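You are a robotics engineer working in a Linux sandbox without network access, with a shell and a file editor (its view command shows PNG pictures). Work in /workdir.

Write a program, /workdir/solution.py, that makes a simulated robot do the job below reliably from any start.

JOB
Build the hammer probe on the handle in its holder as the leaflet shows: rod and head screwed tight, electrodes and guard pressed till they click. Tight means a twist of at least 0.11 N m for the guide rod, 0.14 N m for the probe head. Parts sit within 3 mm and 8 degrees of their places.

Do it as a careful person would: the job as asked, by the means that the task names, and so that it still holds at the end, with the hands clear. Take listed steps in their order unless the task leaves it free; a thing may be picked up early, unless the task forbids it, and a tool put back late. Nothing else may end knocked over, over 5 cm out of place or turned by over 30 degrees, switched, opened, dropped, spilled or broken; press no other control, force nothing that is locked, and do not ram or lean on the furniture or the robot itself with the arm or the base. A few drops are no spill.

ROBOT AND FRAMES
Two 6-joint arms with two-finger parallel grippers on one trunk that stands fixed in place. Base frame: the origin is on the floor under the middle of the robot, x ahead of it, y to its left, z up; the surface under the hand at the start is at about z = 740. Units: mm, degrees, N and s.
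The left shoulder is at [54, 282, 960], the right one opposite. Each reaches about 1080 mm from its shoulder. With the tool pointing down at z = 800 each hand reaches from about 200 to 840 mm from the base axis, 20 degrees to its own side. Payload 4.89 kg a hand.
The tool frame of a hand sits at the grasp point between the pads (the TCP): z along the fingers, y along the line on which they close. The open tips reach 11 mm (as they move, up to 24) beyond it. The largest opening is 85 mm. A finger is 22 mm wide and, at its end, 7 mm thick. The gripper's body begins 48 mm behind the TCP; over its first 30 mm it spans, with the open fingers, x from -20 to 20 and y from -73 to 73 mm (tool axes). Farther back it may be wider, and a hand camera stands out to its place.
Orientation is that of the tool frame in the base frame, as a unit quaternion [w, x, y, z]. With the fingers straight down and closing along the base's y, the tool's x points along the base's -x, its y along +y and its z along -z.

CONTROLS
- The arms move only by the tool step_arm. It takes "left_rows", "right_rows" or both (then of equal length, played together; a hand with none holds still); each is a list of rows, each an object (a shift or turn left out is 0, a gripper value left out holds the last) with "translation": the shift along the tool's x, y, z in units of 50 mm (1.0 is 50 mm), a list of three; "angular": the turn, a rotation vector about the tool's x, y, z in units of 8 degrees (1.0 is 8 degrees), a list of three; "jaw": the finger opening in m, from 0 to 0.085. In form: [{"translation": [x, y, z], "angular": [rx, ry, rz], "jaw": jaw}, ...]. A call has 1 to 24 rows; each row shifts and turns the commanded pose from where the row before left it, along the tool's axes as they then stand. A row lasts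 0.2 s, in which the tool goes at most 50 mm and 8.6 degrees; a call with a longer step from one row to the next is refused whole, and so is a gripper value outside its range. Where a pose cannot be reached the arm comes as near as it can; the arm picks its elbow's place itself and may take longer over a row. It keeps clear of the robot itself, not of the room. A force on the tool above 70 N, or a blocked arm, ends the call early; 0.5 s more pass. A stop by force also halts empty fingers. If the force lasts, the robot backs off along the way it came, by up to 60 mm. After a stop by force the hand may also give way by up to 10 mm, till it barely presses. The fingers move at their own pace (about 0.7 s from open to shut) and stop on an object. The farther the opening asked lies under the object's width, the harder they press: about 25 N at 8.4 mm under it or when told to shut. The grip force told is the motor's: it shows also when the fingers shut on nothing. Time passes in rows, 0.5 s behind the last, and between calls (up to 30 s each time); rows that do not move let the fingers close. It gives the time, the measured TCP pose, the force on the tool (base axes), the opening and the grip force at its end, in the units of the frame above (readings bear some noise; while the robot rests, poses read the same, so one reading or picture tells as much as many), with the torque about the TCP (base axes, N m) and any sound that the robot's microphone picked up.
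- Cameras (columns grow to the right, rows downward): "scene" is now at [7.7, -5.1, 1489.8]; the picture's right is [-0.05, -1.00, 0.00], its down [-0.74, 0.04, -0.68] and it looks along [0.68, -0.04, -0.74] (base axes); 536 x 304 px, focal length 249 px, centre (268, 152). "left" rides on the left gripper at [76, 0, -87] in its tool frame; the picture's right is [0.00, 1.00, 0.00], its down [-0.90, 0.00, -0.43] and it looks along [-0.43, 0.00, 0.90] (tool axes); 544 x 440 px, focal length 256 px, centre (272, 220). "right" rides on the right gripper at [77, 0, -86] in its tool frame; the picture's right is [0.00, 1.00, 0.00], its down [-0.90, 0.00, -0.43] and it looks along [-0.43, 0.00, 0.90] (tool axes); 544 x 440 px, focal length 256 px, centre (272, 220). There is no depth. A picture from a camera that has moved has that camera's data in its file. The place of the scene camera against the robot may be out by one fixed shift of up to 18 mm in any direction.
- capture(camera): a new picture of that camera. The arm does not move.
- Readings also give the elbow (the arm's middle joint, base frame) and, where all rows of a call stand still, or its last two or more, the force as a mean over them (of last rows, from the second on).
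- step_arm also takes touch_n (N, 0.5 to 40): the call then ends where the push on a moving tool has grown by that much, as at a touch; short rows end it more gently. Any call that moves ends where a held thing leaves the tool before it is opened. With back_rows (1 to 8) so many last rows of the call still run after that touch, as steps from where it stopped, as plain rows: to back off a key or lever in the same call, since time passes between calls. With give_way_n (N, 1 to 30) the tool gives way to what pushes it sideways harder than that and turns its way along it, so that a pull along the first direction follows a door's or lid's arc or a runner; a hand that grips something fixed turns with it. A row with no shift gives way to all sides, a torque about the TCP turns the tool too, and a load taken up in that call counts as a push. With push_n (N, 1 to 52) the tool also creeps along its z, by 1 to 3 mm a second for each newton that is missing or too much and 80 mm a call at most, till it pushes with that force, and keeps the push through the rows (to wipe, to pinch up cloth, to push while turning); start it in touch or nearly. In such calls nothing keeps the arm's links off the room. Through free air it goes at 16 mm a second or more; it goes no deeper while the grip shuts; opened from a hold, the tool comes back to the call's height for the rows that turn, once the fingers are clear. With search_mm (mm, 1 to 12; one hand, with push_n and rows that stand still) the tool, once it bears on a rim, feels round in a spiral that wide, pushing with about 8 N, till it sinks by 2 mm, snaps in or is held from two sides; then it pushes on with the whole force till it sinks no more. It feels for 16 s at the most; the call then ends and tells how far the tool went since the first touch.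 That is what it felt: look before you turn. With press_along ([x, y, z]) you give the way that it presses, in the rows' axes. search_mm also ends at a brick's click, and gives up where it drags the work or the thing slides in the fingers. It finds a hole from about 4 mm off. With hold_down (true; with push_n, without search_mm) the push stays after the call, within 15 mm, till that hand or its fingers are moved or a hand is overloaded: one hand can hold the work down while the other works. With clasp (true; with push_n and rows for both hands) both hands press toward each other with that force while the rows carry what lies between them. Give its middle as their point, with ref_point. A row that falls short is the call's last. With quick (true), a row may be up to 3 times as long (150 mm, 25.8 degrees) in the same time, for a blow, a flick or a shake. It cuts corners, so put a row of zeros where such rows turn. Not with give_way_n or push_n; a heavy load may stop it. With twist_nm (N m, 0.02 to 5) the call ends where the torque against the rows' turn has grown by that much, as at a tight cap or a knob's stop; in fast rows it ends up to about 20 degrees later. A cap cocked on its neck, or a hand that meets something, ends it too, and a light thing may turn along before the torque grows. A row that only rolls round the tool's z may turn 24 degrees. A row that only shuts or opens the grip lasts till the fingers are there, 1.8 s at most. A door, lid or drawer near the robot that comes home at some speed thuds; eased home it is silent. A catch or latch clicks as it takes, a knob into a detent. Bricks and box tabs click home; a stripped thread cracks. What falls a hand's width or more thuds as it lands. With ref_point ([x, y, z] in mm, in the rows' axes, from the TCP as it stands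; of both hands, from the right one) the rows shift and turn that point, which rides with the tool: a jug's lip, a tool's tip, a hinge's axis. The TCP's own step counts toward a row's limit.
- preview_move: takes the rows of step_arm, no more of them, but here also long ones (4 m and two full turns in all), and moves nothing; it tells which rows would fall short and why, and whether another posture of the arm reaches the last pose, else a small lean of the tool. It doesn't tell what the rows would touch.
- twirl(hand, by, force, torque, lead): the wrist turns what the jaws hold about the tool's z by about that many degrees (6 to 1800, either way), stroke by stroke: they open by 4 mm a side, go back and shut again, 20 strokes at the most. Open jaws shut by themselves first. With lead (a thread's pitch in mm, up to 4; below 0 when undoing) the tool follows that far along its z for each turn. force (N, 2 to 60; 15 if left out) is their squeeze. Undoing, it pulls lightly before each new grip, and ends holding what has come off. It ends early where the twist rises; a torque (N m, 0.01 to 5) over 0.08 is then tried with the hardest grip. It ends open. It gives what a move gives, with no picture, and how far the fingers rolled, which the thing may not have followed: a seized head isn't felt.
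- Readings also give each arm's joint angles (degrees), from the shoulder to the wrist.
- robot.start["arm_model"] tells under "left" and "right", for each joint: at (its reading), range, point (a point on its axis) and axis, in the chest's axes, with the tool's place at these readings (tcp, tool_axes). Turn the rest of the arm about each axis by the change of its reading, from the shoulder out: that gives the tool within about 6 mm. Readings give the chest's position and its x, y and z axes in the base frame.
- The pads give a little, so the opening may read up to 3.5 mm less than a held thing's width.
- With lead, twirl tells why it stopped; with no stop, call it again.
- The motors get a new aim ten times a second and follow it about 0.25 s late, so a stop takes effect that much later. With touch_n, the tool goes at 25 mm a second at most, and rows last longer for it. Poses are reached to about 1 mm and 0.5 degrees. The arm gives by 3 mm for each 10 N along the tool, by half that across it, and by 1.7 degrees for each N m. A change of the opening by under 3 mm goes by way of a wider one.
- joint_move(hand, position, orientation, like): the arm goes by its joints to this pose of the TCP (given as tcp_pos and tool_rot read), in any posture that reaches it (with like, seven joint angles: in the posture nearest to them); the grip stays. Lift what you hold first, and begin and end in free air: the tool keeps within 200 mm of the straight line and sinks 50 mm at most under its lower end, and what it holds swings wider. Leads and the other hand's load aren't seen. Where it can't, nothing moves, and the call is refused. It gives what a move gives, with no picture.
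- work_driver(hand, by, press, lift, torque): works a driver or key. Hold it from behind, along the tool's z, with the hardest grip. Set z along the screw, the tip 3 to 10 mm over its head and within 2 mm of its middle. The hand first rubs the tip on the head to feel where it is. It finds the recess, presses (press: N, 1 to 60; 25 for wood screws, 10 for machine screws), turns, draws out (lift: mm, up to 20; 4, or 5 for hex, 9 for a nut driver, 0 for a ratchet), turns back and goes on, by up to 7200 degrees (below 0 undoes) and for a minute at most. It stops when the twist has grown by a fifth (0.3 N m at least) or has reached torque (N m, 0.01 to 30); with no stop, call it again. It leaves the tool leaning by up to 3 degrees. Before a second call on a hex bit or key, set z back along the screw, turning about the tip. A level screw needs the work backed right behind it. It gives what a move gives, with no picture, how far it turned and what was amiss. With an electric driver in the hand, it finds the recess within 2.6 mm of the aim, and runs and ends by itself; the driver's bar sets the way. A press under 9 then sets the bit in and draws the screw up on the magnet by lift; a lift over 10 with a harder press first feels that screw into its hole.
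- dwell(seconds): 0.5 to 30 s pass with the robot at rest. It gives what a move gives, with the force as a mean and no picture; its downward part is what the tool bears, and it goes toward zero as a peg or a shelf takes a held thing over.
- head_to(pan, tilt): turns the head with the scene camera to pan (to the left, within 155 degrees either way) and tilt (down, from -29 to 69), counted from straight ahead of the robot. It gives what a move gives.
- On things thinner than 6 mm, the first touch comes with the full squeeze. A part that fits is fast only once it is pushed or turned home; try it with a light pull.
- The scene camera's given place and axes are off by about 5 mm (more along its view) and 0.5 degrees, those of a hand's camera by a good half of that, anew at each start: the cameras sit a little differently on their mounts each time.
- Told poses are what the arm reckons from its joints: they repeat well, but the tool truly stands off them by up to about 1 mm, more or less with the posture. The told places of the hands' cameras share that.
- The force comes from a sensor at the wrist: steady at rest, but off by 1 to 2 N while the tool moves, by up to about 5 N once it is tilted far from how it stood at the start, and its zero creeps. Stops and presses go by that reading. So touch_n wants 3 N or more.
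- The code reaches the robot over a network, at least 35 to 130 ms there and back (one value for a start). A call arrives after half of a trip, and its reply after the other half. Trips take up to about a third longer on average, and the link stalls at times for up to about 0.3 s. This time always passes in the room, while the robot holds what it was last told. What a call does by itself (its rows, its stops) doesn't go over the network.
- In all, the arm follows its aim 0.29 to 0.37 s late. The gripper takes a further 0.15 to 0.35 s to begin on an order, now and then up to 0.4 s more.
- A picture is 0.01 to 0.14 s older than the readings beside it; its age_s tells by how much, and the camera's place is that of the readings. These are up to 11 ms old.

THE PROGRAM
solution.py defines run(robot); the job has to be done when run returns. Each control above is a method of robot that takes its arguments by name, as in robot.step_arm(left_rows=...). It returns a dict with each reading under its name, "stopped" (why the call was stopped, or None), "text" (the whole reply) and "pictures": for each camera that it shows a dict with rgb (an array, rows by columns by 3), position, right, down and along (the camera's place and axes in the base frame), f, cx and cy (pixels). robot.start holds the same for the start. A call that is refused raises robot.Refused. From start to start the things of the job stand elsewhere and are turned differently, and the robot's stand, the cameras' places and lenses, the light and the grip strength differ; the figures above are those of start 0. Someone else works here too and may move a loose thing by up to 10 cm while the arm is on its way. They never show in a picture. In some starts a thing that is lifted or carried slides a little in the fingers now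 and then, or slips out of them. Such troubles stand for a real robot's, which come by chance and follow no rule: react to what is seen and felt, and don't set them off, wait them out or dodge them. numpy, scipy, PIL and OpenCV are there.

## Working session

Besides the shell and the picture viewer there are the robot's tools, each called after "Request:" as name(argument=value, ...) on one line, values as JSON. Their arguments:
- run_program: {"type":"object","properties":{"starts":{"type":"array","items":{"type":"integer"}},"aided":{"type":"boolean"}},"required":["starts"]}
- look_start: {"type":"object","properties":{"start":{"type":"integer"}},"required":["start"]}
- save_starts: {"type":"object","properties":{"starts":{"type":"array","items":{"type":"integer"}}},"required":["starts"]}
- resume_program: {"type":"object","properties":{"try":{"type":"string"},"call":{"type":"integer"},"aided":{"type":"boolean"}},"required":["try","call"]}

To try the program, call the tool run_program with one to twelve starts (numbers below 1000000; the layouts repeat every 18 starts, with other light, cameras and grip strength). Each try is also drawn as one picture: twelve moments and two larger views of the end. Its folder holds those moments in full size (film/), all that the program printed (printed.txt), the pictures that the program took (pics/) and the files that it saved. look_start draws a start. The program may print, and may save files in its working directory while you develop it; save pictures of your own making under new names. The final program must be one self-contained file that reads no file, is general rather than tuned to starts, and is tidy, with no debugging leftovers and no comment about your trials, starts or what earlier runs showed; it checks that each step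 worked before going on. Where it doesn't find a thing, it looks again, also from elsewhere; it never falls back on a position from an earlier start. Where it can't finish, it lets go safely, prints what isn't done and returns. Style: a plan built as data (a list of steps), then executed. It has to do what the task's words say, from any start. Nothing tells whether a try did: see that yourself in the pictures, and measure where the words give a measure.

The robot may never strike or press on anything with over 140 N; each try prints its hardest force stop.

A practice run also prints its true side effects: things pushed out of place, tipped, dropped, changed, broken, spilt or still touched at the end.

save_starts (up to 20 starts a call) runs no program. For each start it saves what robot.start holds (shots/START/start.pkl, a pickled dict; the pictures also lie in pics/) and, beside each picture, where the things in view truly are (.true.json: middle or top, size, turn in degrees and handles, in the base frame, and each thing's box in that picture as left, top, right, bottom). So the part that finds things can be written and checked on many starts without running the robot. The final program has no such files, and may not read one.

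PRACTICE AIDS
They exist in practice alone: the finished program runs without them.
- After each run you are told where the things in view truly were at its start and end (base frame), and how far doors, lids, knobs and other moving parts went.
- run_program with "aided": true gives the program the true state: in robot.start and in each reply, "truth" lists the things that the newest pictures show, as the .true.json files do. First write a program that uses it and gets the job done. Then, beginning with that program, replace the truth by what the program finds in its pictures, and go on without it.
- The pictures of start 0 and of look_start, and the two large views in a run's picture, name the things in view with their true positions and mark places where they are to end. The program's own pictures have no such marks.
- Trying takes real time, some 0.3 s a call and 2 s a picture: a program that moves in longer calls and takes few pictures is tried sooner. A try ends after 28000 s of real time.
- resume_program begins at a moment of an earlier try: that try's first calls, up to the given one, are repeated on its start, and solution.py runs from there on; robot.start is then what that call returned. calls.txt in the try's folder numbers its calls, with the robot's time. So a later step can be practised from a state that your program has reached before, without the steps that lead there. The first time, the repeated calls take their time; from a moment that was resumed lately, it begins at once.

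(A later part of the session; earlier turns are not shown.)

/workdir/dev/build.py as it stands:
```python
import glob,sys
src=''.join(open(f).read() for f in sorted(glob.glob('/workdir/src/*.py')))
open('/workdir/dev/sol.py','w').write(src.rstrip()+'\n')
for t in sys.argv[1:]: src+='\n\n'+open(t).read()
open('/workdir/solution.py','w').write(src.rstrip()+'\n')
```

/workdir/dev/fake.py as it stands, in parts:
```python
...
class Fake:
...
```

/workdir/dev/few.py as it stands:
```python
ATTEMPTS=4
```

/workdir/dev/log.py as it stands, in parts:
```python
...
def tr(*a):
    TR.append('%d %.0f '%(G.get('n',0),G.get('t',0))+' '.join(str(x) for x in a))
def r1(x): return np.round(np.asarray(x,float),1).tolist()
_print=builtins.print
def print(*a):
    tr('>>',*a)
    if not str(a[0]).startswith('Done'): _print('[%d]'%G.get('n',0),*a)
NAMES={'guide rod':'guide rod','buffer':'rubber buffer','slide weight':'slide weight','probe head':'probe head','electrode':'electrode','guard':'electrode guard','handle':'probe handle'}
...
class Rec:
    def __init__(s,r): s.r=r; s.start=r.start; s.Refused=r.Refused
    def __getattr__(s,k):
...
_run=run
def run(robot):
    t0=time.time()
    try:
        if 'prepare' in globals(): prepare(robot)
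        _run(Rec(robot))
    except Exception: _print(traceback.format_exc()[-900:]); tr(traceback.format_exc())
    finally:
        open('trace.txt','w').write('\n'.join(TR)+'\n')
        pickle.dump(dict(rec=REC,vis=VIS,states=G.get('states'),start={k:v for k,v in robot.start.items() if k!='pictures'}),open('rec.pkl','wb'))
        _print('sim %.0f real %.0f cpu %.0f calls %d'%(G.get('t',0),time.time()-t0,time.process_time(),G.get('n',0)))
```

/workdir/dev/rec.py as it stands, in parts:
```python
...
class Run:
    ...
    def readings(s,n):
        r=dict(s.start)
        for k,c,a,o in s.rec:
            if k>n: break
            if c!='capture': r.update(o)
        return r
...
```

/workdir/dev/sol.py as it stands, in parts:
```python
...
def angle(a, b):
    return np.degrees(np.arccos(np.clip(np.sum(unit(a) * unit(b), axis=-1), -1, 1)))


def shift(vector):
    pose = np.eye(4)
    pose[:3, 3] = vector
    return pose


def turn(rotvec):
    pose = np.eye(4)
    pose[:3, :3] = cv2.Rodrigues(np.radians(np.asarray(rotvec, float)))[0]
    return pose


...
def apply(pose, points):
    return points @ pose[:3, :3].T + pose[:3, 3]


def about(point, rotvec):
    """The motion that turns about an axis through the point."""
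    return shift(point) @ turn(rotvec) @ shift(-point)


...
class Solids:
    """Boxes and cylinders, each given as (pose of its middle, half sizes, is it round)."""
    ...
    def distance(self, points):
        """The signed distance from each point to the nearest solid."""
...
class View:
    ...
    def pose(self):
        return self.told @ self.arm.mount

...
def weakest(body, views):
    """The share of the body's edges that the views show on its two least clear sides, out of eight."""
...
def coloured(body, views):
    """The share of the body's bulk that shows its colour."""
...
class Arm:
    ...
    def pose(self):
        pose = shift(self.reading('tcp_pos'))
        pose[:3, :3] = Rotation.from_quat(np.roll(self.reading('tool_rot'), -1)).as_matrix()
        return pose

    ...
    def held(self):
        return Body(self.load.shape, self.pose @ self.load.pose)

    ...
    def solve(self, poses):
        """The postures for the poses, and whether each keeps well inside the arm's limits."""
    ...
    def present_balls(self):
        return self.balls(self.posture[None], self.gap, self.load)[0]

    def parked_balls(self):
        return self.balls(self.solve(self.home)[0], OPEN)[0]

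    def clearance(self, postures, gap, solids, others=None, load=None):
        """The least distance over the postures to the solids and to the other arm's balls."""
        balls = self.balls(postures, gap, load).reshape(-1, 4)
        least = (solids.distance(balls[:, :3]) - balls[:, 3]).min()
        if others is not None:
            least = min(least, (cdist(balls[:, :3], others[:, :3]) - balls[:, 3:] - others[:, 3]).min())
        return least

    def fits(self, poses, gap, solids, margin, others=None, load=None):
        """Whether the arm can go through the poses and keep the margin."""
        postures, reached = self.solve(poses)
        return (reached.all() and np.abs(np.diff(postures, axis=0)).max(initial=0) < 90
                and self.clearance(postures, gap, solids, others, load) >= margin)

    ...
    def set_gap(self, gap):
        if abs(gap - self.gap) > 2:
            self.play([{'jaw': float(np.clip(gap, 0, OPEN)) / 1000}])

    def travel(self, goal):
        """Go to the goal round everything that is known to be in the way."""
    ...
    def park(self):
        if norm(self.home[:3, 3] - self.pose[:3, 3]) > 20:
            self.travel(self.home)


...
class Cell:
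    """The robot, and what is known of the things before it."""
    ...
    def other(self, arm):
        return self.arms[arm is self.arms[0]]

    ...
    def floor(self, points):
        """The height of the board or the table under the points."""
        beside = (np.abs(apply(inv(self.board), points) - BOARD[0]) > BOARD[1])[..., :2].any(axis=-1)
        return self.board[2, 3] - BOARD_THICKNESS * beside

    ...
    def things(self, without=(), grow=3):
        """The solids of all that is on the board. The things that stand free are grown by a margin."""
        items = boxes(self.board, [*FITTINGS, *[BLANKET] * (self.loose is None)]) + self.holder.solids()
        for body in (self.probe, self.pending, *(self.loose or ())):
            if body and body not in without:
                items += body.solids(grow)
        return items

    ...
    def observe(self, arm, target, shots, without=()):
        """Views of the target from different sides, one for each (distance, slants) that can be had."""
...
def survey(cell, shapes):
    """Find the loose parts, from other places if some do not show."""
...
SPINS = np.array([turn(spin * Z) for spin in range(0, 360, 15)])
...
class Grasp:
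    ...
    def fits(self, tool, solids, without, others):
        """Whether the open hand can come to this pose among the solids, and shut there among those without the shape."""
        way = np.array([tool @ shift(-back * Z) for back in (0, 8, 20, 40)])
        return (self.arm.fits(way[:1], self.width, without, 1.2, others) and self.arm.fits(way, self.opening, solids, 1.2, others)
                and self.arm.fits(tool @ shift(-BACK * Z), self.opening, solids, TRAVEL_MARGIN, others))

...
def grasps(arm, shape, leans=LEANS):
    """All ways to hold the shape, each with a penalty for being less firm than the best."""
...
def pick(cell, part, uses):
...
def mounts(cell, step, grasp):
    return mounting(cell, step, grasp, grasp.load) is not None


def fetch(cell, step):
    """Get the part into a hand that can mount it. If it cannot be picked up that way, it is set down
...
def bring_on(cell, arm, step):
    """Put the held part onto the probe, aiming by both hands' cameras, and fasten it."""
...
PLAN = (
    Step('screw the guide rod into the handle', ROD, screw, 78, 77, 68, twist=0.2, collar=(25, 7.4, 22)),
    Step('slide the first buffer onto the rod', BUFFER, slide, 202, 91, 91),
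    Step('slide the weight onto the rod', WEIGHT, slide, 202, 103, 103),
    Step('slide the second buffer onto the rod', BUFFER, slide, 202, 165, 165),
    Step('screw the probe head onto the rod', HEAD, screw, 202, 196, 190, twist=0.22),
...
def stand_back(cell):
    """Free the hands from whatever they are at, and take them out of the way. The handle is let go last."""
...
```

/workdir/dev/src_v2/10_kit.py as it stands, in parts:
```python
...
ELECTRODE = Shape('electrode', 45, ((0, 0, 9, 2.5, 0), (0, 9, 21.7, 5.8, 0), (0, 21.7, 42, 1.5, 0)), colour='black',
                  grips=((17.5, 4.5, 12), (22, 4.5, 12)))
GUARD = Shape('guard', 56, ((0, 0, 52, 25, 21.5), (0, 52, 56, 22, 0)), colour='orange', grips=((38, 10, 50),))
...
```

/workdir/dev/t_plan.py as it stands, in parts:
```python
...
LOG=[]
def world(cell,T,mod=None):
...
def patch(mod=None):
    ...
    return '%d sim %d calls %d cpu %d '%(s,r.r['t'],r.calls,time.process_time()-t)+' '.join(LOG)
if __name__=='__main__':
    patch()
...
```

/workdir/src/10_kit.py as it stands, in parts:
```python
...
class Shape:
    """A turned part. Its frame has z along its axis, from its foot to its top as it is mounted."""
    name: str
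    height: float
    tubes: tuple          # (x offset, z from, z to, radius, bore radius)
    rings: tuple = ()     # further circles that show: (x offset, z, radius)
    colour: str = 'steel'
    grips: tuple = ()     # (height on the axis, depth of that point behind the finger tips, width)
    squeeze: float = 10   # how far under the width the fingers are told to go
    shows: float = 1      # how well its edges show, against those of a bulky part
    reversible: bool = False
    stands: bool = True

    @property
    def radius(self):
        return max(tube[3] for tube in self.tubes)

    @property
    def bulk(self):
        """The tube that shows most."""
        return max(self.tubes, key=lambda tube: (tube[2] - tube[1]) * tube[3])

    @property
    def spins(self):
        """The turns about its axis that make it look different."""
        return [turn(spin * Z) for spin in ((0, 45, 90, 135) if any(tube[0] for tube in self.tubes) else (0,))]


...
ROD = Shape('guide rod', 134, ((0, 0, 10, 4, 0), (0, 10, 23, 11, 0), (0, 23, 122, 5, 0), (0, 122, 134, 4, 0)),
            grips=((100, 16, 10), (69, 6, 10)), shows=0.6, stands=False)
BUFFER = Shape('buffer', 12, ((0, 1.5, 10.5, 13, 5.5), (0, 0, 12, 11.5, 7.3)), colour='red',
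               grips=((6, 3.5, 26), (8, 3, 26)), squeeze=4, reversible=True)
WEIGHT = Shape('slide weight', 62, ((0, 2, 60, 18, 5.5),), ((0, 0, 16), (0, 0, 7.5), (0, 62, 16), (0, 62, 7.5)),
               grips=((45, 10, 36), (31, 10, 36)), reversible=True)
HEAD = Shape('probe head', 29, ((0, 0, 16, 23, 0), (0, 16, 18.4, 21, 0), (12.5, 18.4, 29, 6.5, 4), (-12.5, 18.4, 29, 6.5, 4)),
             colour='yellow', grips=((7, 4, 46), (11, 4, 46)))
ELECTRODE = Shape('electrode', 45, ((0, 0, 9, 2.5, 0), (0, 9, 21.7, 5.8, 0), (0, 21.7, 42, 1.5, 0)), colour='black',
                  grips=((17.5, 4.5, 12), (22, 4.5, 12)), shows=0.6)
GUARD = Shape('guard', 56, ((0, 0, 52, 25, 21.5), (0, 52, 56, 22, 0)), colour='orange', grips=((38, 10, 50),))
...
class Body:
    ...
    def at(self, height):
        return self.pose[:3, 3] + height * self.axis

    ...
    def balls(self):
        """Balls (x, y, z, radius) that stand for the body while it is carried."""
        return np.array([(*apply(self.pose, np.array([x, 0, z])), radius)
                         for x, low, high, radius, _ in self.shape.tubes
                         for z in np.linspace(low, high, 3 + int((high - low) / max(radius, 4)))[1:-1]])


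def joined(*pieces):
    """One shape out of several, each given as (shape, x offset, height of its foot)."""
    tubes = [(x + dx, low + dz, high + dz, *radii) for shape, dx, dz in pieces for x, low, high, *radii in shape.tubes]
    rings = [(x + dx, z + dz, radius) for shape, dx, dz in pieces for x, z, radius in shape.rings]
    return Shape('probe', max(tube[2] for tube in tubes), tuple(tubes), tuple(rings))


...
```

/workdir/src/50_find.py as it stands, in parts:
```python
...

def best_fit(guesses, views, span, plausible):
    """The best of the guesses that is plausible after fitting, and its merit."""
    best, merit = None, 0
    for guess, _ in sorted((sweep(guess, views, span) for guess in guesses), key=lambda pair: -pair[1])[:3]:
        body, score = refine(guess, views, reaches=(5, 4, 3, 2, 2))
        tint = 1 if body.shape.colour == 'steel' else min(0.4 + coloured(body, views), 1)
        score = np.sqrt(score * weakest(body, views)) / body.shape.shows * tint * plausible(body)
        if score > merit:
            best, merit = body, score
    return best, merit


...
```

View /tmp/m.png

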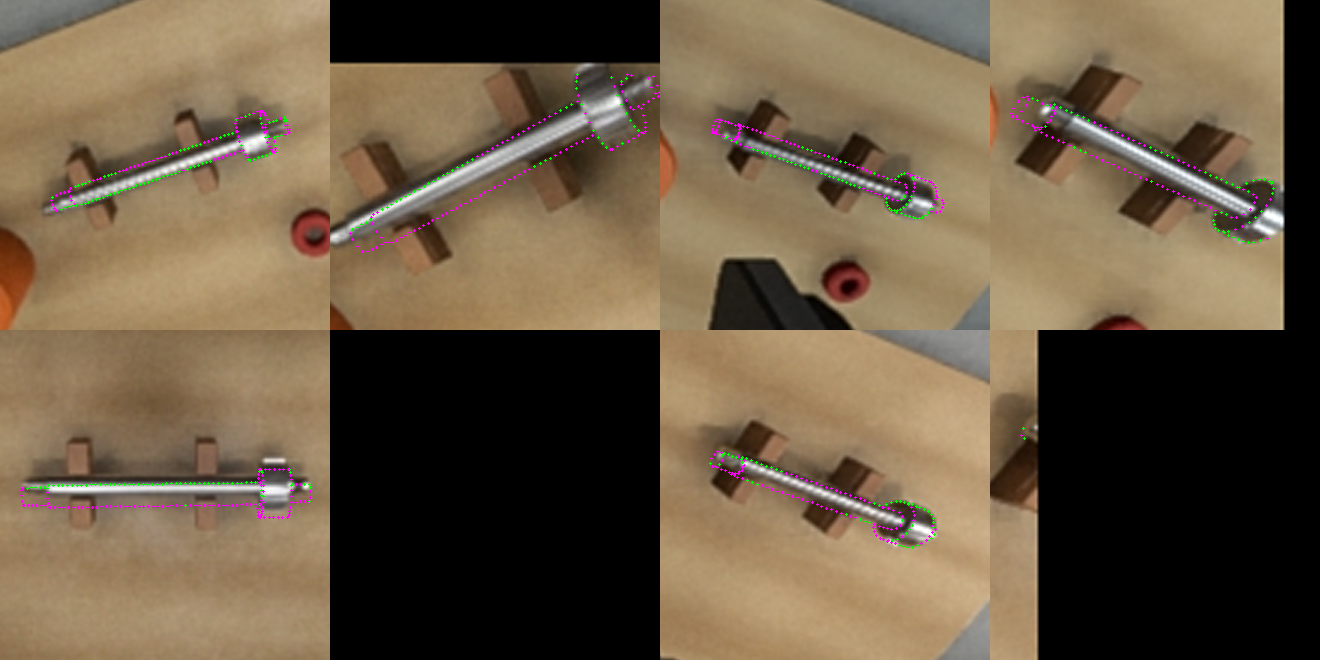

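```bash
cd /workdir && cat > dev/sub.py <<'E'
def sub(p,*pairs):
    s=open(p).read()
    for a,b in pairs:
        assert s.count(a)==1,(p,a,s.count(a))
        s=s.replace(a,b)
    open(p,'w').write(s)
E
dev/py - <<'E'
from sub import sub
sub('src/10_kit.py',
('''    shows: float = 1      # how well its edges show, against those of a bulky part
''',''),(''', shows=0.6, stands''',', stands'),(', shows=0.6)',')'))
sub('src/50_find.py',
('''def best_fit(''','''def merit_of(body, views, score):
    """How far a fit with that score can be believed, by the body's colour and by its edges all round.
    The weight mirrors what is about it, and the slender parts show faintly from some sides."""
    tint = 1 if body.shape is WEIGHT else min(0.4 + coloured(body, views), 1)
    all_round = 0.65 * score if body.shape is ROD else weakest(body, views) * (2.8 if body.shape is ELECTRODE else 1)
    return tint * np.sqrt(score * all_round)


def best_fit('''),
('''        tint = 1 if body.shape.colour == 'steel' else min(0.4 + coloured(body, views), 1)
        score = np.sqrt(score * weakest(body, views)) / body.shape.shows * tint * plausible(body)
''','''        score = merit_of(body, views, score) * plausible(body)
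'''))
E
python dev/build.py dev/log.py dev/few.py; dev/py dev/t_find.py 2>&1 | grep -v yaw; dev/py dev/summ.py 019
```

```text
     gua 2.0/0.42 hea 2.1/0.47 buf 2.5/0.52 buf 2.7/0.48 wei 2.0/0.47 rod 1.7/0.25 ele 2.5/0.51 ele 3.0/0.48 | false rod 0.00 buf 0.12 wei 0.09 hea 0.05 ele 0.07 gua 0.00
     gua 0.6/0.42 hea 1.2/0.37 buf 1.7/0.44 buf 2.0/0.39 wei 0.9/0.44 rod 2.8/0.31 ele 1.5/0.71 ele 2.2/0.60 | false rod 0.00 buf 0.14 wei 0.09 hea 0.05 ele 0.14 gua 0.00
     gua 1.3/0.41 hea 2.1/0.43 buf 1.0/0.50 buf 1.6/0.48 wei 1.5/0.46 rod 0.8/0.29 ele 1.8/0.57 ele 3.0/0.39 | false rod 0.00 buf 0.10 wei 0.08 hea 0.03 ele 0.07 gua 0.03
     gua 2.0/0.40 hea 2.6/0.45 buf 1.5/0.52 buf 2.3/0.49 wei 2.7/0.47 rod 0.9/0.33 ele 3.4/0.55 ele 5.2/0.55 | false rod 0.00 buf 0.10 wei 0.12 hea 0.06 ele 0.14 gua 0.02
     gua 1.8/0.44 hea 1.3/0.45 buf 2.6/0.48 buf 4.1/0.22 wei 0.8/0.51 rod 3.3/0.31 ele 1.2/0.59 ele 2.1/0.43 | false rod 0.00 buf 0.12 wei 0.07 hea 0.04 ele 0.11 gua 0.03
     gua 1.8/0.48 hea 1.8/0.34 buf 3.9/0.52 buf 2.4/0.49 wei 3.2/0.43 rod 9.0/0.23 ele 2.5/0.47 ele 1.6/0.46 | false rod 0.00 buf 0.10 wei 0.09 hea 0.05 ele 0.05 gua 0.00
     gua 1.3/0.43 hea 0.3/0.37 buf 0.4/0.33 buf 1.6/0.23 wei 1.1/0.39 rod 1.5/0.21 ele 1.3/0.47 ele 1.7/0.40 | false rod 0.00 buf 0.08 wei 0.09 hea 0.06 ele 0.08 gua 0.00
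     gua 1.5/0.43 hea 0.8/0.23 buf 1.5/0.43 buf 1.4/0.42 wei 0.9/0.41 rod 3.1/0.27 ele 1.0/0.39 ele 2.1/0.37 | false rod 0.00 buf 0.10 wei 0.11 hea 0.04 ele 0.12 gua 0.02
     gua 3.7/0.37 hea 1.7/0.24 buf 1.6/0.41 buf 2.1/0.41 wei 1.5/0.32 rod 4.9/0.23 ele 3.6/0.40 ele 3.4/0.29 | false rod 0.00 buf 0.07 wei 0.08 hea 0.04 ele 0.11 gua 0.01
     gua 1.5/0.46 hea 2.3/0.32 buf 0.7/0.45 buf 1.0/0.45 wei 0.9/0.39 rod 1.5/0.29 ele 1.8/0.40 ele 1.7/0.23 | false rod 0.00 buf 0.13 wei 0.07 hea 0.05 ele 0.09 gua 0.03
     gua 1.2/0.42 hea 1.4/0.38 buf 1.7/0.46 buf 6.0/0.25 wei 1.1/0.54 rod 1.3/0.29 ele 1.7/0.61 ele 3.7/0.46 | false rod 0.00 buf 0.08 wei 0.05 hea 0.05 ele 0.13 gua 0.03
     gua 0.6/0.47 hea 0.9/0.44 buf 0.4/0.49 buf 1.1/0.47 wei 1.3/0.62 rod 1.7/0.29 ele 1.5/0.56 ele 1.4/0.56 | false rod 0.00 buf 0.13 wei 0.09 hea 0.07 ele 0.09 gua 0.02
best_fit     buffer       n 26 score 0.23..0.57 (019/25:143) xy 0.7 max 80.0 (019/25:143) z max 2.3 (019/25:143) tilt 30
best_fit     electrode    n 19 score 0.30..0.47 (019/31:356) xy 0.6 max 2.0 (019/31:389) z max 1.8 (019/26:318) tilt 2
best_fit     guard        n  9 score 0.42..0.52 (019/28:386) xy 0.5 max 1.6 (019/31:420) z max 1.1 (019/26:383) tilt 0
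best_fit     guide rod    n 12 score 0.30..0.39 (019/31:40) xy 0.7 max 1.0 (019/30:40) z max 2.0 (019/30:40) tilt 2
best_fit     probe head   n 12 score 0.03..0.49 (019/29:235) xy 0.7 max 89.1 (019/29:235) z max 9.8 (019/29:235) tilt 90
best_fit     slide weight n 18 score 0.04..0.36 (019/25:299) xy 0.5 max 451.8 (019/25:245) z max 129.6 (019/25:245) tilt 96
confirm      buffer       n 47 score 0.27..0.56 (019/27:134) xy 0.6 max 1.7 (019/25:167) z max 1.0 (019/24:215) tilt 24
confirm      electrode    n 38 score 0.27..0.48 (019/31:363) xy 0.6 max 1.6 (019/31:392) z max 1.8 (019/26:321) tilt 2
confirm      guard        n 18 score 0.39..0.51 (019/30:423) xy 0.5 max 1.6 (019/31:423) z max 1.0 (019/26:386) tilt 1
confirm      guide rod    n 48 score 0.29..0.39 (019/34:45) xy 0.5 max 1.3 (019/35:58) z max 2.0 (019/34:42) tilt 1
confirm      probe head   n 22 score 0.39..0.48 (019/31:267) xy 0.7 max 1.3 (019/30:253) z max 1.4 (019/32:244) tilt 1
confirm      slide weight n 24 score 0.46..0.56 (019/31:195) xy 0.4 max 1.1 (019/26:177) z max 0.4 (019/31:198) tilt 0
confirm1     buffer       n 51 score 0.01..0.52 (019/27:262) xy 0.8 max 79.6 (019/25:146) z max 2.9 (019/25:146) tilt 30
confirm1     electrode    n 38 score 0.27..0.42 (019/31:363) xy 0.6 max 1.7 (019/31:392) z max 2.1 (019/26:324) tilt 2
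confirm1     guard        n 18 score 0.44..0.50 (019/32:417) xy 0.6 max 1.7 (019/31:426) z max 0.9 (019/26:389) tilt 0
confirm1     guide rod    n 48 score 0.29..0.41 (019/34:45) xy 0.8 max 1.9 (019/25:58) z max 2.8 (019/24:42) tilt 2
confirm1     probe head   n 22 score 0.36..0.47 (019/30:253) xy 0.8 max 1.8 (019/32:244) z max 1.4 (019/27:318) tilt 2
confirm1     slide weight n 24 score 0.47..0.54 (019/31:195) xy 0.5 max 1.2 (019/26:177) z max 1.1 (019/31:198) tilt 0
examine      buffer       n 26 score 0.04..0.48 (019/27:243) xy 0.9 max 272.8 (019/25:151) z max 200.0 (019/25:151) tilt 40
examine      electrode    n 19 score 0.06..0.43 (019/27:460) xy 1.0 max 23.4 (019/27:460) z max 1.4 (019/27:460) tilt 15
examine      guard        n  9 score 0.52..0.54 (019/30:448) xy 0.8 max 1.3 (019/31:450) z max 1.2 (019/26:413) tilt 1
examine      guide rod    n 12 score 0.31..0.42 (019/25:139) xy 0.7 max 1.3 (019/25:139) z max 1.9 (019/26:134) tilt 1
examine      probe head   n 10 score 0.03..0.60 (019/29:240) xy 0.9 max 142.1 (019/29:240) z max 193.8 (019/29:240) tilt 8
examine      slide weight n 21 score 0.20..0.22 (019/33:254) xy 0.9 max 2.0 (019/25:250) z max 0.8 (019/26:203) tilt 1
sight_load   buffer       n 42 score 0.30..0.41 (019/34:171) xy 0.6 max 1.4 (019/26:157) z max 1.1 (019/26:224) tilt 5
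sight_load   electrode    n 41 score 0.27..0.37 (019/31:404) xy 0.7 max 1.7 (019/35:346) z max 1.4 (019/32:366) tilt 3
sight_load   guard        n 18 score 0.36..0.47 (019/30:433) xy 0.6 max 1.3 (019/26:402) z max 0.9 (019/26:399) tilt 1
sight_load   guide rod    n 36 score 0.26..0.36 (019/25:75) xy 0.6 max 2.6 (019/34:74) z max 2.3 (019/29:72) tilt 1
sight_load   probe head   n 18 score 0.25..0.38 (019/31:280) xy 0.6 max 1.7 (019/26:259) z max 0.8 (019/26:256) tilt 1
sight_load   slide weight n 24 score 0.43..0.48 (019/34:205) xy 0.4 max 1.0 (019/26:188) z max 1.1 (019/26:191) tilt 1
sight_probe  handle       n 36 score 0.26..0.38 (019/34:74) xy 0.7 max 1.4 (019/35:72) z max 0.9 (019/35:75) tilt 1
sight_probe  probe        n228 score 0.30..0.47 (019/31:280) xy 0.7 max 2.2 (019/35:402) z max 1.7 (019/26:157) tilt 1
```

```bash
cd /workdir && sed -i 's/all_round = 0.65 \* score/all_round = 0.8 * score/' src/50_find.py && python dev/build.py dev/log.py dev/few.py && cat > dev/t_fall.py <<'E'
import sys,time,collections
from t_plan import *
def setup(seed,k,how):
    rng=np.random.default_rng(seed); r=Fake(seed%18); cell=Cell(r)
    L=world(cell,r.start['truth']); cell.calibrated=True
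    for st in PLAN[:k]:
        L.remove(next(b for b in L if b.shape is st.shape))
        cell.probe=Body(joined((cell.probe.shape,0,0),(st.shape,st.side,st.seat)),cell.probe.pose@turn(Z*rng.uniform(0,360)*(st.shape is HEAD)))
    step=PLAN[k]; sh=step.shape
    L=[b for b in L if b.shape is not sh]; cell.loose=L
    S=Solids(cell.things(grow=0))
    while True:
        near=rng.random()<0.4
        p=apply(cell.board,np.array([*(rng.uniform(-90,90,2) if near else rng.uniform((-230,-300),(170,300))),0]))
        tilt={'up':0,'down':180,'lie':90}[how]
        if how=='lie': tilt={'guide rod':96,'electrode':100,'probe head':90}.get(sh.name,90)
        b=Body(sh,turn(Z*rng.uniform(0,360))@turn(tilt*Y)@turn(Z*rng.uniform(0,360))@shift(-Z*sh.height/2))
        b.pose=shift(p*(X+Y)+Z*(cell.floor(p)-b.lowest))@b.pose
        B=b.balls(); pts=np.array([b.at(0),b.at(sh.height),*B[:,:3]])
        if (S.distance(B[:,:3])-B[:,3]).min()>0 and np.ptp(cell.floor(pts))==0 and (sh is ROD or np.ptp(cell.floor(p+sh.radius*np.array([X,-X,Y,-Y])))==0): break
    cell.loose.append(b); gap=(S.distance(B[:,:3])-B[:,3]).min()
    for a in cell.arms: a.park()
    return r,cell,step,b,gap
def one(a):
    seed,k,how=a; LOG.clear(); r,cell,step,b,gap=setup(seed,k,how); at=apply(inv(cell.board),b.middle); t=time.process_time(); ok=True
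    try: bring_on(cell,fetch(cell,step),step)
    except Failed as e: LOG.append('!! '+str(e)); ok=False
    return k,how,ok,'seed %d at %s gap %d cpu %d '%(seed,np.round(at[:2]),gap,time.process_time()-t)+' '.join(LOG)
if __name__=='__main__':
    patch(); n=int(sys.argv[1])
    cases=[(int(x.split(':')[0]),x.split(':')[1]) for x in sys.argv[2:]]
    with Pool(2) as p:
        for k,how in cases:
            R=p.map(one,[(s,k,how) for s in range(n)],1)
            print(PLAN[k].shape.name,how,sum(r[2] for r in R),'/',n,'| setdown',sum('SET_DOWN' in r[3] for r in R),'handover',sum('HAND_OVER' in r[3] for r in R),flush=True)
            for r in R:
                if not r[2]: print('    ',r[3],flush=True)
E
time dev/py dev/t_fall.py 12 0:lie 1:up 1:lie 2:up 2:lie 4:up 4:down 4:lie 5:lie 7:up 7:down 7:lie
```

```text
guide rod lie 10 / 12 | setdown 0 handover 10
     seed 1 at [ -15. -102.] gap 2 cpu 1 !! neither hand can get at the guide rod
     seed 10 at [-147.  197.] gap 6 cpu 1 !! neither hand can get at the guide rod
buffer up 12 / 12 | setdown 0 handover 0
buffer lie 9 / 12 | setdown 0 handover 0
     seed 4 at [ 160. -251.] gap 141 cpu 0 !! neither hand can get at the buffer
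     seed 5 at [ -24. -129.] gap 6 cpu 0 !! neither hand can get at the buffer
     seed 7 at [  80. -165.] gap 2 cpu 1 !! neither hand can get at the buffer
slide weight up 12 / 12 | setdown 0 handover 0
slide weight lie 11 / 12 | setdown 0 handover 0
     seed 2 at [ 38. -46.] gap 0 cpu 2 !! neither hand can get at the slide weight
probe head up 12 / 12 | setdown 1 handover 0
probe head down 11 / 12 | setdown 0 handover 11
     seed 1 at [ -8. -66.] gap 1 cpu 1 !! neither hand can get at the probe head
probe head lie 12 / 12 | setdown 10 handover 2
electrode lie 0 / 12 | setdown 0 handover 0
     seed 0 at [ 13. 138.] gap 87 cpu 1 !! neither hand can get at the electrode
     seed 1 at [101. -54.] gap 58 cpu 1 !! neither hand can get at the electrode
     seed 2 at [-155. -267.] gap 48 cpu 2 !! neither hand can get at the electrode
     seed 3 at [-116.   89.] gap 7 cpu 9 !! neither hand can get at the electrode
     seed 4 at [ 54. -59.] gap 13 cpu 1 !! neither hand can get at the electrode
     seed 5 at [-16. -82.] gap 31 cpu 1 !! neither hand can get at the electrode
     seed 6 at [  40. -102.] gap 50 cpu 8 !! neither hand can get at the electrode
     seed 7 at [-228.  193.] gap 80 cpu 1 !! neither hand can get at the electrode
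     seed 8 at [-44. -57.] gap 10 cpu 1 !! neither hand can get at the electrode
     seed 9 at [114. 251.] gap 202 cpu 0 !! neither hand can get at the electrode
     seed 10 at [34. 62.] gap 20 cpu 1 !! neither hand can get at the electrode
     seed 11 at [-148.   32.] gap 80 cpu 1 !! neither hand can get at the electrode
guard up 12 / 12 | setdown 0 handover 0
guard down 10 / 12 | setdown 0 handover 10
     seed 3 at [ 42. -70.] gap 13 cpu 0 !! neither hand can get at the guard
     seed 4 at [67.  8.] gap 0 cpu 0 !! neither hand can get at the guard
guard lie 10 / 12 | setdown 0 handover 0
     seed 4 at [ 86. 290.] gap 186 cpu 0 !! neither hand can get at the guard
     seed 8 at [-71.  -4.] gap 6 cpu 1 !! neither hand can get at the guard
real	1m54.484s
user	3m39.429s
sys	0m0.282s
```

```bash
cd /workdir && grep -n -B9 "slipped\|shifted" runs/019_start27/trace.txt | cut -c1-170; grep -l "slipped" runs/01[6-9]*/printed.txt
```

```text
276-229 403 refine confirm buffer [224, 226, 229] score 0.55 moved [-0.0, -0.0, 0.0] 0.1 err[-0.4, 0.6, 0.6] tilt 0/0 yaw 0/-60.0
277-230 404    r 3   p [524.6, -212.4, 816.1] F [-0.9, -0.2, 0.3] Tz 0.03 oF [-0.6, 0.4, -0.1] 0.02 gap 43.9 0.0 
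278-231 407    r 10 {'touch_n': 7}  p [525.1, -212.3, 775.3] F [-1.2, 0.3, 0.5] Tz 0.03 oF [-0.5, 0.5, -0.8] 0.01 gap 43.9 0.2 
279-232 407 refine confirm buffer [232] score 0.45 moved [-0.1, 0.3, -0.2] 0.2 err[-0.5, 1.0, 0.4] tilt 0/0 yaw 0/-60.0
280-232 407 refine confirm buffer [224, 226, 229, 232] score 0.53 moved [0.0, 0.0, 0.1] 0.2 err[-0.4, 0.7, 0.7] tilt 0/0 yaw 0/-60.0
281-233 408    r 1  jaw 22.0 p [525.1, -212.2, 775.3] F [-0.8, 0.0, 0.4] Tz 0.02 oF [-0.4, 0.5, -0.2] 0.0 gap 25.8 13.7 
282-234 410    r 4   p [524.7, -212.2, 790.2] F [-1.0, -0.4, -0.1] Tz 0.01 oF [0.1, 0.1, -0.6] 0.01 gap 25.8 13.5 
283-235 412    r 5   p [524.5, -212.3, 855.3] F [-0.7, -0.2, -0.3] Tz 0.0 oF [-0.4, 0.4, -0.2] 0.01 gap 25.8 14.4 
284-236 414    r 9   p [649.2, -137.9, 976.4] F [-1.0, -0.9, 0.8] Tz 0.01 oF [-0.2, 0.4, -0.5] 0.0 gap 22.4 0.2 stopped in row 9 (right hand): the held thing left the too
285:236 414 >> Setback (slide the second buffer onto the rod): the buffer slipped out of the right hand
--
574-446 739 refine confirm electrode [442, 444, 446] score 0.48 moved [-0.0, -0.2, -0.1] 0.6 err[-0.4, 0.5, 1.4] tilt 0/0 yaw -0/31.0
575-447 740    r 3   p [824.6, -305.1, 826.7] F [-0.4, -0.5, -0.1] Tz 0.01 oF [-0.2, 0.2, -0.7] 0.0 gap 29.6 0.0 
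576-448 743    r 9 {'touch_n': 7}  p [825.1, -305.1, 786.9] F [0.4, -1.2, -0.5] Tz 0.02 oF [0.0, 0.4, -0.4] -0.01 gap 29.6 0.1 
577-449 743 refine confirm electrode [449] score 0.35 moved [-0.4, 0.1, -0.1] 0.3 err[-0.8, 0.6, 1.3] tilt 1/0 yaw -0/31.0
578-449 743 refine confirm electrode [442, 444, 446, 449] score 0.45 moved [-0.0, 0.1, 0.2] 0.2 err[-0.4, 0.6, 1.6] tilt 0/0 yaw -0/31.0
579-450 744    r 1  jaw 2.0 p [825.1, -305.1, 786.8] F [-0.3, -0.9, -0.1] Tz 0.01 oF [-0.3, 0.3, -0.8] -0.01 gap 11.9 37.5 
580-451 746    r 4   p [825.1, -305.0, 801.4] F [-0.2, -0.8, -0.3] Tz 0.0 oF [-0.4, 0.4, -0.2] 0.0 gap 11.9 37.4 
581-452 747    r 5   p [825.0, -305.2, 865.9] F [-0.2, -1.0, -0.5] Tz 0.01 oF [-0.5, 0.2, -0.1] 0.0 gap 10.5 1.5 
582-453 748    r 13   p [821.3, -279.4, 887.2] F [0.4, -1.7, -2.8] Tz -0.01 oF [1.3, 0.2, -0.8] 0.02 gap 1.4 0.0 stopped in row 3 (right hand): the held thing left the to
583:453 748 >> Setback (press the second electrode into the head): the electrode slipped out of the right hand
--
617-480 789    r 1  jaw 2.0 p [824.8, -305.4, 786.4] F [-0.3, -0.7, 0.5] Tz 0.01 oF [-0.4, 0.5, -0.3] -0.01 gap 11.6 32.5 
618-481 791    r 4   p [824.6, -305.7, 801.3] F [-0.7, -0.6, -0.2] Tz 0.0 oF [-0.2, 0.6, -0.1] -0.01 gap 11.6 32.9 
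619-482 792    r 5   p [823.9, -305.7, 866.2] F [-0.6, -1.3, -0.1] Tz -0.01 oF [-0.2, 0.6, -0.4] 0.0 gap 11.6 32.8 
620-483 796    r 13   p [716.1, -80.8, 1068.1] F [-0.4, -1.1, -0.2] Tz 0.0 oF [-0.2, 0.0, -0.4] -0.01 gap 11.6 32.0 
621-483 796 watch 
622-484 800    l 16   p [699.2, -0.7, 1037.5] F [0.5, -1.0, -2.4] Tz -0.17 oF [-0.3, -1.0, -0.3] 0.0 gap 53.7 0.1 
623-485 801    r 2   p [716.0, -80.8, 1068.2] F [-1.0, -0.9, -0.7] Tz 0.02 oF [0.4, -1.0, -2.3] -0.16 gap 11.6 32.5 
624-487 801 refine sight_load electrode [486, 487] score 0.29 moved [0.5, 0.4, -1.0] 1.5 err[0.1, 0.7, 0.2] tilt 1/1 yaw -29/-1.0
625-487 801 refine sight_probe probe [486, 487] score 0.41 moved [-0.1, 0.3, 0.0] 0.1 err[-0.1, 0.5, 0.8] tilt 0/0 yaw 122/-89.0
626:487 801 >> Setback (press the second electrode into the head): the electrode has shifted in the hand
runs/019_start27/printed.txt
```

```bash
cd /workdir && cat > dev/t_why.py <<'E'
from t_fall import *
patch()
def why(seed,k,how):
    r,cell,step,b,gap=setup(seed,k,how)
    solids,without=cell.solids(),cell.solids([b]); print('seed',seed,np.round(apply(inv(cell.board),b.middle)),'axis',np.round(b.axis,2))
    for arm in cell.arms:
        others=cell.other(arm).parked_balls()
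        for g,pen in grasps(arm,b.shape):
            if g.play<9 or g.offset: continue
            tools=b.pose@SPINS@g.hold; P,ok=arm.solve(tools); ok&=angle(tools[:,:3,2],-Z)<80
            if not ok.any(): continue
            c=[min(arm.clearance(P[i][None],g.width,without),arm.clearance(P[i][None],g.opening,solids)) for i in np.flatnonzero(ok)]
            nf=sum(g.fits(tools[i],solids,without,others) for i in np.flatnonzero(ok))
            if max(c)>-1: print('  ',arm.name,g.height,g.lean,'n',ok.sum(),'clear %.1f'%max(c),'fits',nf,'mounts',mounts(cell,step,g))
why(int(sys.argv[1]),int(sys.argv[2]),sys.argv[3])
E
dev/py dev/t_why.py 0 5 lie; dev/py dev/t_why.py 4 1 lie;  dev/py dev/t_why.py 4 7 lie
```

```text
seed 0 [ 13. 138.   6.] axis [-0.95 -0.27 -0.17]
   left 17.5 105 n 7 clear -0.6 fits 0 mounts False
   left 17.5 -105 n 9 clear -0.6 fits 0 mounts False
seed 4 [ 160. -251.    4.] axis [-0.78 -0.62  0.  ]
   right 6 60 n 11 clear -0.9 fits 0 mounts True
   right 6 75 n 9 clear -0.7 fits 0 mounts True
   right 6 -75 n 9 clear -0.7 fits 0 mounts True
   right 6 -90 n 8 clear 0.3 fits 0 mounts True
   right 8 60 n 11 clear -0.5 fits 0 mounts True
   right 8 -90 n 8 clear 0.8 fits 0 mounts True
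seed 4 [ 86. 290.  25.] axis [-0.68  0.73  0.  ]
   left 38 90 n 9 clear -0.6 fits 0 mounts True
   left 38 -90 n 9 clear -0.6 fits 0 mounts False
   left 38 105 n 7 clear -0.9 fits 0 mounts True
   left 38 -105 n 7 clear -0.9 fits 0 mounts True
```

```bash
cd /workdir && dev/py - <<'E'
from sub import sub
sub('src/10_kit.py',('grips=((17.5, 4.5, 12), (22, 4.5, 12)))','grips=((17.5, 4.5, 12), (22, 4.5, 12), (22, 2.3, 12)))'))
sub('dev/log.py',("s.r=r; s.start=r.start;","s.r=r; s.start=G.get('start',r.start);"),
("""        if 'prepare' in globals(): prepare(robot)
        _run(Rec(robot))""","""        if 'prepare' in globals(): prepare(Rec(robot))
        if not G.get('skip'): _run(Rec(robot))"""))
E
cat > dev/drop.py <<'E'
def prepare(robot):
    cell=Cell(robot); shapes=[s.shape for s in PLAN]; survey(cell,shapes)
    rng=np.random.default_rng(int(cell.board[1,3]*10)%1000)
    for part in list(cell.loose):
        if part.shape not in DROP: continue
        try:
            arm=pick(cell,part,[lambda g:True])
            for _ in range(30):
                p=apply(cell.board,np.array([rng.uniform(-130,60),arm.side*rng.uniform(40,200),rng.uniform(90,190)]))
                d=turn(Z*rng.uniform(0,360))[:3,0]
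                goal=shift(p-arm.held.middle)@about(arm.held.middle,d*rng.uniform(0,35))@arm.pose
                if arm.fits(goal,60,cell.solids(),25,cell.other(arm).present_balls(),arm.load) and Solids(cell.things()).distance(np.array([[p[0],p[1],760]]))[0]>35: break
            arm.travel(goal); name=part.shape.name; op=arm.grasp.opening; arm.load=arm.grasp=None
            arm.set_gap(op+10); robot.dwell(seconds=2); tr('DROPPED',name,r1(p))
            v=cell.observe(arm,p*(X+Y)+749*Z,[(330,(0,30))])
            T=[t for t in cell.readings.get('truth',[]) if t['name']==NAMES[name]]
            _print('dropped',name,'from',np.round(p),[(t['centre'],t['tilt']) for t in T])
            arm.park()
        except Failed as e:
            _print('prepare',e); stand_back(cell)
        survey(cell,shapes) if part.shape in(WEIGHT,GUARD) else None
    for a in cell.arms: a.park()
    G['start']=dict(cell.readings); G['skip']=SKIP
    if SKIP: survey(cell,shapes)
DROP=(ROD,BUFFER,WEIGHT,HEAD,ELECTRODE,GUARD); SKIP=True
E
python dev/build.py dev/log.py dev/drop.py; time dev/py dev/t_fall.py 12 5:lie
```

```text
electrode lie 7 / 12 | setdown 0 handover 0
     seed 5 at [-16. -82.] gap 31 cpu 1 !! neither hand can get at the electrode
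     seed 8 at [-44. -57.] gap 10 cpu 2 !! neither hand can get at the electrode
     seed 9 at [114. 251.] gap 202 cpu 1 !! neither hand can get at the electrode
     seed 10 at [34. 62.] gap 20 cpu 3 !! neither hand can get at the electrode
     seed 11 at [-148.   32.] gap 80 cpu 3 !! neither hand can get at the electrode
real	0m10.744s
user	0m18.557s
sys	0m0.194s
```

Request:
run_program(starts=[36,37,38,39], aided=true)

```text
start 36: the program ran to its end; ended at 228 s after 118 calls; force stops 0; side effects: none; picture: runs/020_start36/film.png
truly, at the start (base frame, mm): rubber buffer middle [520.0, 53.0, 755.0], turned -22.0 degrees; rubber buffer middle [744.0, -243.0, 755.0], turned -27.0 degrees; slide weight middle [783.0, 93.0, 780.0], turned 144.0 degrees; guide rod middle [589.0, 193.0, 771.0], turned 0.0 degrees; probe head middle [763.0, 162.0, 763.0], turned 96.0 degrees; electrode middle [800.0, 27.0, 771.0], turned 33.0 degrees; electrode middle [588.0, -78.0, 771.0], turned 41.0 degrees; electrode guard middle [864.0, 56.0, 774.0], turned -30.0 degrees; probe handle middle [710.0, 30.0, 788.0], turned -90.0 degrees; hammer probe parts board middle [680.0, 30.0, 761.0], turned -90.0 degrees; folded teal t-shirt middle [623.0, -408.0, 771.0], turned -89.0 degrees; red long-sleeved top middle [750.0, 448.0, 768.0], its own corners (two of the hem, then the upper outer ends) [[763.0, 364.0, 744.0], [719.0, 373.0, 741.0], [677.0, 452.0, 755.0], [748.0, 508.0, 755.0]], the middle of its top edge [669.0, 469.0, 753.0], 15% lying open; folded teal t-shirt middle [617.0, -403.0, 750.0], turned -91.0 degrees
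truly, at the end (base frame, mm): rubber buffer middle [744.0, -243.0, 755.0], turned -27.0 degrees; slide weight middle [783.0, 93.0, 780.0], turned 144.0 degrees; guide rod middle [589.0, 193.0, 771.0], turned 0.0 degrees; probe head middle [763.0, 162.0, 763.0], turned 96.0 degrees; electrode middle [800.0, 27.0, 771.0], turned 33.0 degrees; electrode middle [588.0, -78.0, 771.0], turned 41.0 degrees; electrode guard middle [677.0, 194.0, 777.0], turned -32.0 degrees; probe handle middle [710.0, 30.0, 788.0], turned -90.0 degrees; hammer probe parts board middle [680.0, 30.0, 761.0], turned -90.0 degrees; red long-sleeved top middle [750.0, 448.0, 768.0], its own corners (two of the hem, then the upper outer ends) [[763.0, 364.0, 744.0], [719.0, 373.0, 741.0], [677.0, 452.0, 755.0], [748.0, 508.0, 755.0]], the middle of its top edge [669.0, 469.0, 753.0], 15% lying open; folded teal t-shirt middle [623.0, -408.0, 771.0], turned -89.0 degrees; yellow t-shirt middle [843.0, -395.0, 769.0], its own corners (two of the hem, then the upper outer ends) [[892.0, -415.0, 742.0], [826.0, -410.0, 741.0], [758.0, -416.0, 741.0], [909.0, -357.0, 741.0]], the middle of its top edge [789.0, -380.0, 762.0], 20% lying open; folded teal t-shirt middle [617.0, -403.0, 750.0], turned -91.0 degrees; hammer probe leaflet middle [1039.0, 2.0, 873.0], turned -87.0 degrees
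dropped guard from [694. 191. 873.] [([677.0, 194.0, 777.0], 0)]
prepare neither hand can get at the probe head
prepare neither hand can get at the buffer
prepare neither hand can get at the buffer
prepare neither hand can get at the slide weight
prepare neither hand can get at the guide rod
prepare neither hand can get at the electrode
prepare neither hand can get at the electrode
sim 228 real 330 cpu 47 calls 118

start 37: the program ran to its end; ended at 221 s after 118 calls; force stops 0; side effects: none; picture: runs/020_start37/film.png
truly, at the start (base frame, mm): rubber buffer middle [725.0, 215.0, 755.0], turned -51.0 degrees; rubber buffer middle [569.0, -195.0, 755.0], turned -140.0 degrees; slide weight middle [841.0, 123.0, 780.0], turned 118.0 degrees; guide rod middle [639.0, 143.0, 771.0], turned 0.0 degrees; probe head middle [789.0, -177.0, 763.0], turned 86.0 degrees; electrode middle [771.0, 69.0, 771.0], turned 175.0 degrees; electrode middle [906.0, -274.0, 762.0], turned 129.0 degrees; electrode guard middle [696.0, -119.0, 777.0], turned 101.0 degrees; folded teal t-shirt middle [673.0, -458.0, 771.0], turned -89.0 degrees; folded teal t-shirt middle [667.0, -452.0, 750.0], turned -91.0 degrees; yellow t-shirt middle [894.0, -445.0, 769.0], its own corners (two of the hem, then the upper outer ends) [[942.0, -465.0, 742.0], [876.0, -459.0, 741.0], [808.0, -465.0, 741.0], [959.0, -407.0, 741.0]], the middle of its top edge [839.0, -430.0, 762.0], 20% lying open
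truly, at the end (base frame, mm): rubber buffer middle [725.0, 215.0, 755.0], turned -51.0 degrees; slide weight middle [841.0, 123.0, 780.0], turned 118.0 degrees; guide rod middle [639.0, 143.0, 771.0], turned 0.0 degrees; probe head middle [789.0, -177.0, 763.0], turned 86.0 degrees; electrode middle [771.0, 69.0, 771.0], turned 175.0 degrees; electrode middle [906.0, -274.0, 762.0], turned 129.0 degrees; electrode guard middle [685.0, -94.0, 777.0], turned 99.0 degrees; probe handle middle [760.0, -20.0, 788.0], turned -90.0 degrees; hammer probe parts board middle [730.0, -20.0, 761.0], turned -90.0 degrees; folded teal t-shirt middle [673.0, -458.0, 771.0], turned -89.0 degrees; yellow t-shirt middle [894.0, -445.0, 769.0], its own corners (two of the hem, then the upper outer ends) [[942.0, -465.0, 742.0], [876.0, -459.0, 741.0], [808.0, -465.0, 741.0], [959.0, -407.0, 741.0]], the middle of its top edge [839.0, -430.0, 762.0], 20% lying open; folded teal t-shirt middle [667.0, -452.0, 750.0], turned -91.0 degrees; hammer probe leaflet middle [1113.0, -56.0, 873.0], turned -83.0 degrees; red long-sleeved top middle [800.0, 398.0, 768.0], its own corners (two of the hem, then the upper outer ends) [[813.0, 314.0, 744.0], [769.0, 323.0, 741.0], [727.0, 402.0, 755.0], [798.0, 458.0, 755.0]], the middle of its top edge [719.0, 419.0, 753.0], 15% lying open
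dropped guard from [693. -78. 883.] [([685.0, -94.0, 777.0], 0)]
prepare neither hand can get at the probe head
prepare neither hand can get at the buffer
prepare neither hand can get at the buffer
prepare neither hand can get at the slide weight
prepare neither hand can get at the guide rod
prepare neither hand can get at the electrode
prepare neither hand can get at the electrode
sim 221 real 314 cpu 43 calls 118

start 38: the program ran to its end; ended at 228 s after 118 calls; force stops 0; side effects: none; picture: runs/020_start38/film.png
truly, at the start (base frame, mm): rubber buffer middle [682.0, 262.0, 755.0], turned 149.0 degrees; rubber buffer middle [836.0, -27.0, 755.0], turned 33.0 degrees; slide weight middle [598.0, 37.0, 780.0], turned 86.0 degrees; guide rod middle [589.0, 243.0, 771.0], turned 0.0 degrees; probe head middle [740.0, -97.0, 763.0], turned -4.0 degrees; electrode middle [556.0, -114.0, 771.0], turned 146.0 degrees; electrode middle [569.0, -56.0, 771.0], turned 111.0 degrees; electrode guard middle [498.0, -112.0, 775.0], turned 82.0 degrees; red long-sleeved top middle [750.0, 498.0, 768.0], its own corners (two of the hem, then the upper outer ends) [[763.0, 414.0, 744.0], [719.0, 423.0, 741.0], [677.0, 502.0, 755.0], [748.0, 558.0, 755.0]], the middle of its top edge [669.0, 519.0, 753.0], 15% lying open; folded teal t-shirt middle [623.0, -358.0, 771.0], turned -89.0 degrees; probe handle middle [710.0, 80.0, 788.0], turned -90.0 degrees; folded teal t-shirt middle [617.0, -352.0, 750.0], turned -91.0 degrees; hammer probe parts board middle [680.0, 80.0, 761.0], turned -90.0 degrees
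truly, at the end (base frame, mm): rubber buffer middle [682.0, 262.0, 755.0], turned 149.0 degrees; rubber buffer middle [836.0, -27.0, 755.0], turned 33.0 degrees; slide weight middle [598.0, 37.0, 780.0], turned 86.0 degrees; guide rod middle [589.0, 243.0, 771.0], turned 0.0 degrees; probe head middle [740.0, -97.0, 763.0], turned -4.0 degrees; electrode middle [569.0, -56.0, 771.0], turned 111.0 degrees; electrode guard middle [673.0, -45.0, 777.0], turned 81.0 degrees; probe handle middle [710.0, 80.0, 788.0], turned -90.0 degrees; hammer probe parts board middle [680.0, 80.0, 761.0], turned -90.0 degrees; yellow t-shirt middle [844.0, -345.0, 769.0], its own corners (two of the hem, then the upper outer ends) [[892.0, -365.0, 742.0], [826.0, -359.0, 741.0], [758.0, -365.0, 741.0], [909.0, -307.0, 741.0]], the middle of its top edge [789.0, -330.0, 762.0], 20% lying open; folded teal t-shirt middle [623.0, -358.0, 771.0], turned -89.0 degrees; folded teal t-shirt middle [617.0, -352.0, 750.0], turned -91.0 degrees; red long-sleeved top middle [750.0, 498.0, 768.0], its own corners (two of the hem, then the upper outer ends) [[763.0, 414.0, 744.0], [719.0, 423.0, 741.0], [677.0, 502.0, 755.0], [748.0, 558.0, 755.0]], the middle of its top edge [669.0, 519.0, 753.0], 15% lying open
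dropped guard from [665. -67. 925.] [([673.0, -45.0, 777.0], 0)]
prepare neither hand can get at the probe head
prepare neither hand can get at the buffer
prepare neither hand can get at the buffer
prepare neither hand can get at the slide weight
prepare neither hand can get at the guide rod
prepare neither hand can get at the electrode
prepare neither hand can get at the electrode
sim 228 real 329 cpu 52 calls 118

start 39: the program ran to its end; ended at 219 s after 118 calls; force stops 0; side effects: none; picture: runs/020_start39/film.png
truly, at the start (base frame, mm): rubber buffer middle [672.0, -22.0, 755.0], turned -80.0 degrees; rubber buffer middle [846.0, 23.0, 755.0], turned -104.0 degrees; slide weight middle [729.0, 170.0, 780.0], turned 110.0 degrees; guide rod middle [589.0, 43.0, 771.0], turned 0.0 degrees; probe head middle [885.0, -207.0, 754.0], turned 131.0 degrees; electrode middle [726.0, -420.0, 771.0], turned 103.0 degrees; electrode middle [792.0, -151.0, 771.0], turned -33.0 degrees; electrode guard middle [612.0, -158.0, 777.0], turned 145.0 degrees; folded teal t-shirt middle [623.0, -558.0, 771.0], turned -89.0 degrees; folded teal t-shirt middle [616.0, -553.0, 750.0], turned -91.0 degrees; probe handle middle [710.0, -120.0, 788.0], turned -90.0 degrees; hammer probe parts board middle [680.0, -120.0, 761.0], turned -90.0 degrees; yellow t-shirt middle [843.0, -545.0, 769.0], its own corners (two of the hem, then the upper outer ends) [[892.0, -565.0, 742.0], [826.0, -560.0, 741.0], [758.0, -566.0, 741.0], [909.0, -507.0, 741.0]], the middle of its top edge [789.0, -530.0, 762.0], 20% lying open; red long-sleeved top middle [750.0, 298.0, 768.0], its own corners (two of the hem, then the upper outer ends) [[763.0, 214.0,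 744.0], [719.0, 223.0, 741.0], [677.0, 302.0, 755.0], [748.0, 358.0, 755.0]], the middle of its top edge [669.0, 319.0, 753.0], 15% lying open
truly, at the end (base frame, mm): rubber buffer middle [672.0, -22.0, 755.0], turned -80.0 degrees; rubber buffer middle [846.0, 23.0, 755.0], turned -104.0 degrees; slide weight middle [729.0, 170.0, 780.0], turned 110.0 degrees; guide rod middle [589.0, 43.0, 771.0], turned 0.0 degrees; probe head middle [885.0, -207.0, 754.0], turned 131.0 degrees; electrode middle [726.0, -420.0, 771.0], turned 103.0 degrees; electrode middle [792.0, -151.0, 771.0], turned -33.0 degrees; electrode guard middle [697.0, -306.0, 777.0], turned 142.0 degrees; probe handle middle [710.0, -120.0, 788.0], turned -90.0 degrees; hammer probe parts board middle [680.0, -120.0, 761.0], turned -90.0 degrees; red long-sleeved top middle [750.0, 298.0, 768.0], its own corners (two of the hem, then the upper outer ends) [[763.0, 214.0, 744.0], [719.0, 223.0, 741.0], [677.0, 302.0, 755.0], [748.0, 358.0, 755.0]], the middle of its top edge [669.0, 319.0, 753.0], 15% lying open; folded teal t-shirt middle [623.0, -558.0, 771.0], turned -89.0 degrees; yellow t-shirt middle [843.0, -545.0, 769.0], its own corners (two of the hem, then the upper outer ends) [[892.0, -565.0, 742.0], [826.0, -560.0, 741.0], [758.0, -566.0, 741.0], [909.0, -507.0, 741.0]], the middle of its top edge [789.0, -530.0, 762.0], 20% lying open; folded teal t-shirt middle [616.0, -553.0, 750.0], turned -91.0 degrees
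dropped guard from [ 703. -290.  853.] [([697.0, -306.0, 777.0], 0)]
prepare neither hand can get at the probe head
prepare neither hand can get at the buffer
prepare neither hand can get at the buffer
prepare neither hand can get at the slide weight
prepare neither hand can get at the guide rod
prepare neither hand can get at the electrode
prepare neither hand can get at the electrode
sim 219 real 313 cpu 41 calls 118
```

```bash
cd /workdir && sed -i '/survey(cell,shapes) if part.shape in/d' dev/drop.py && sed -i 's/rng.uniform(0,35)/rng.uniform(10,45)/' dev/drop.py && python dev/build.py dev/log.py dev/drop.py
```

```text
(no output)
```

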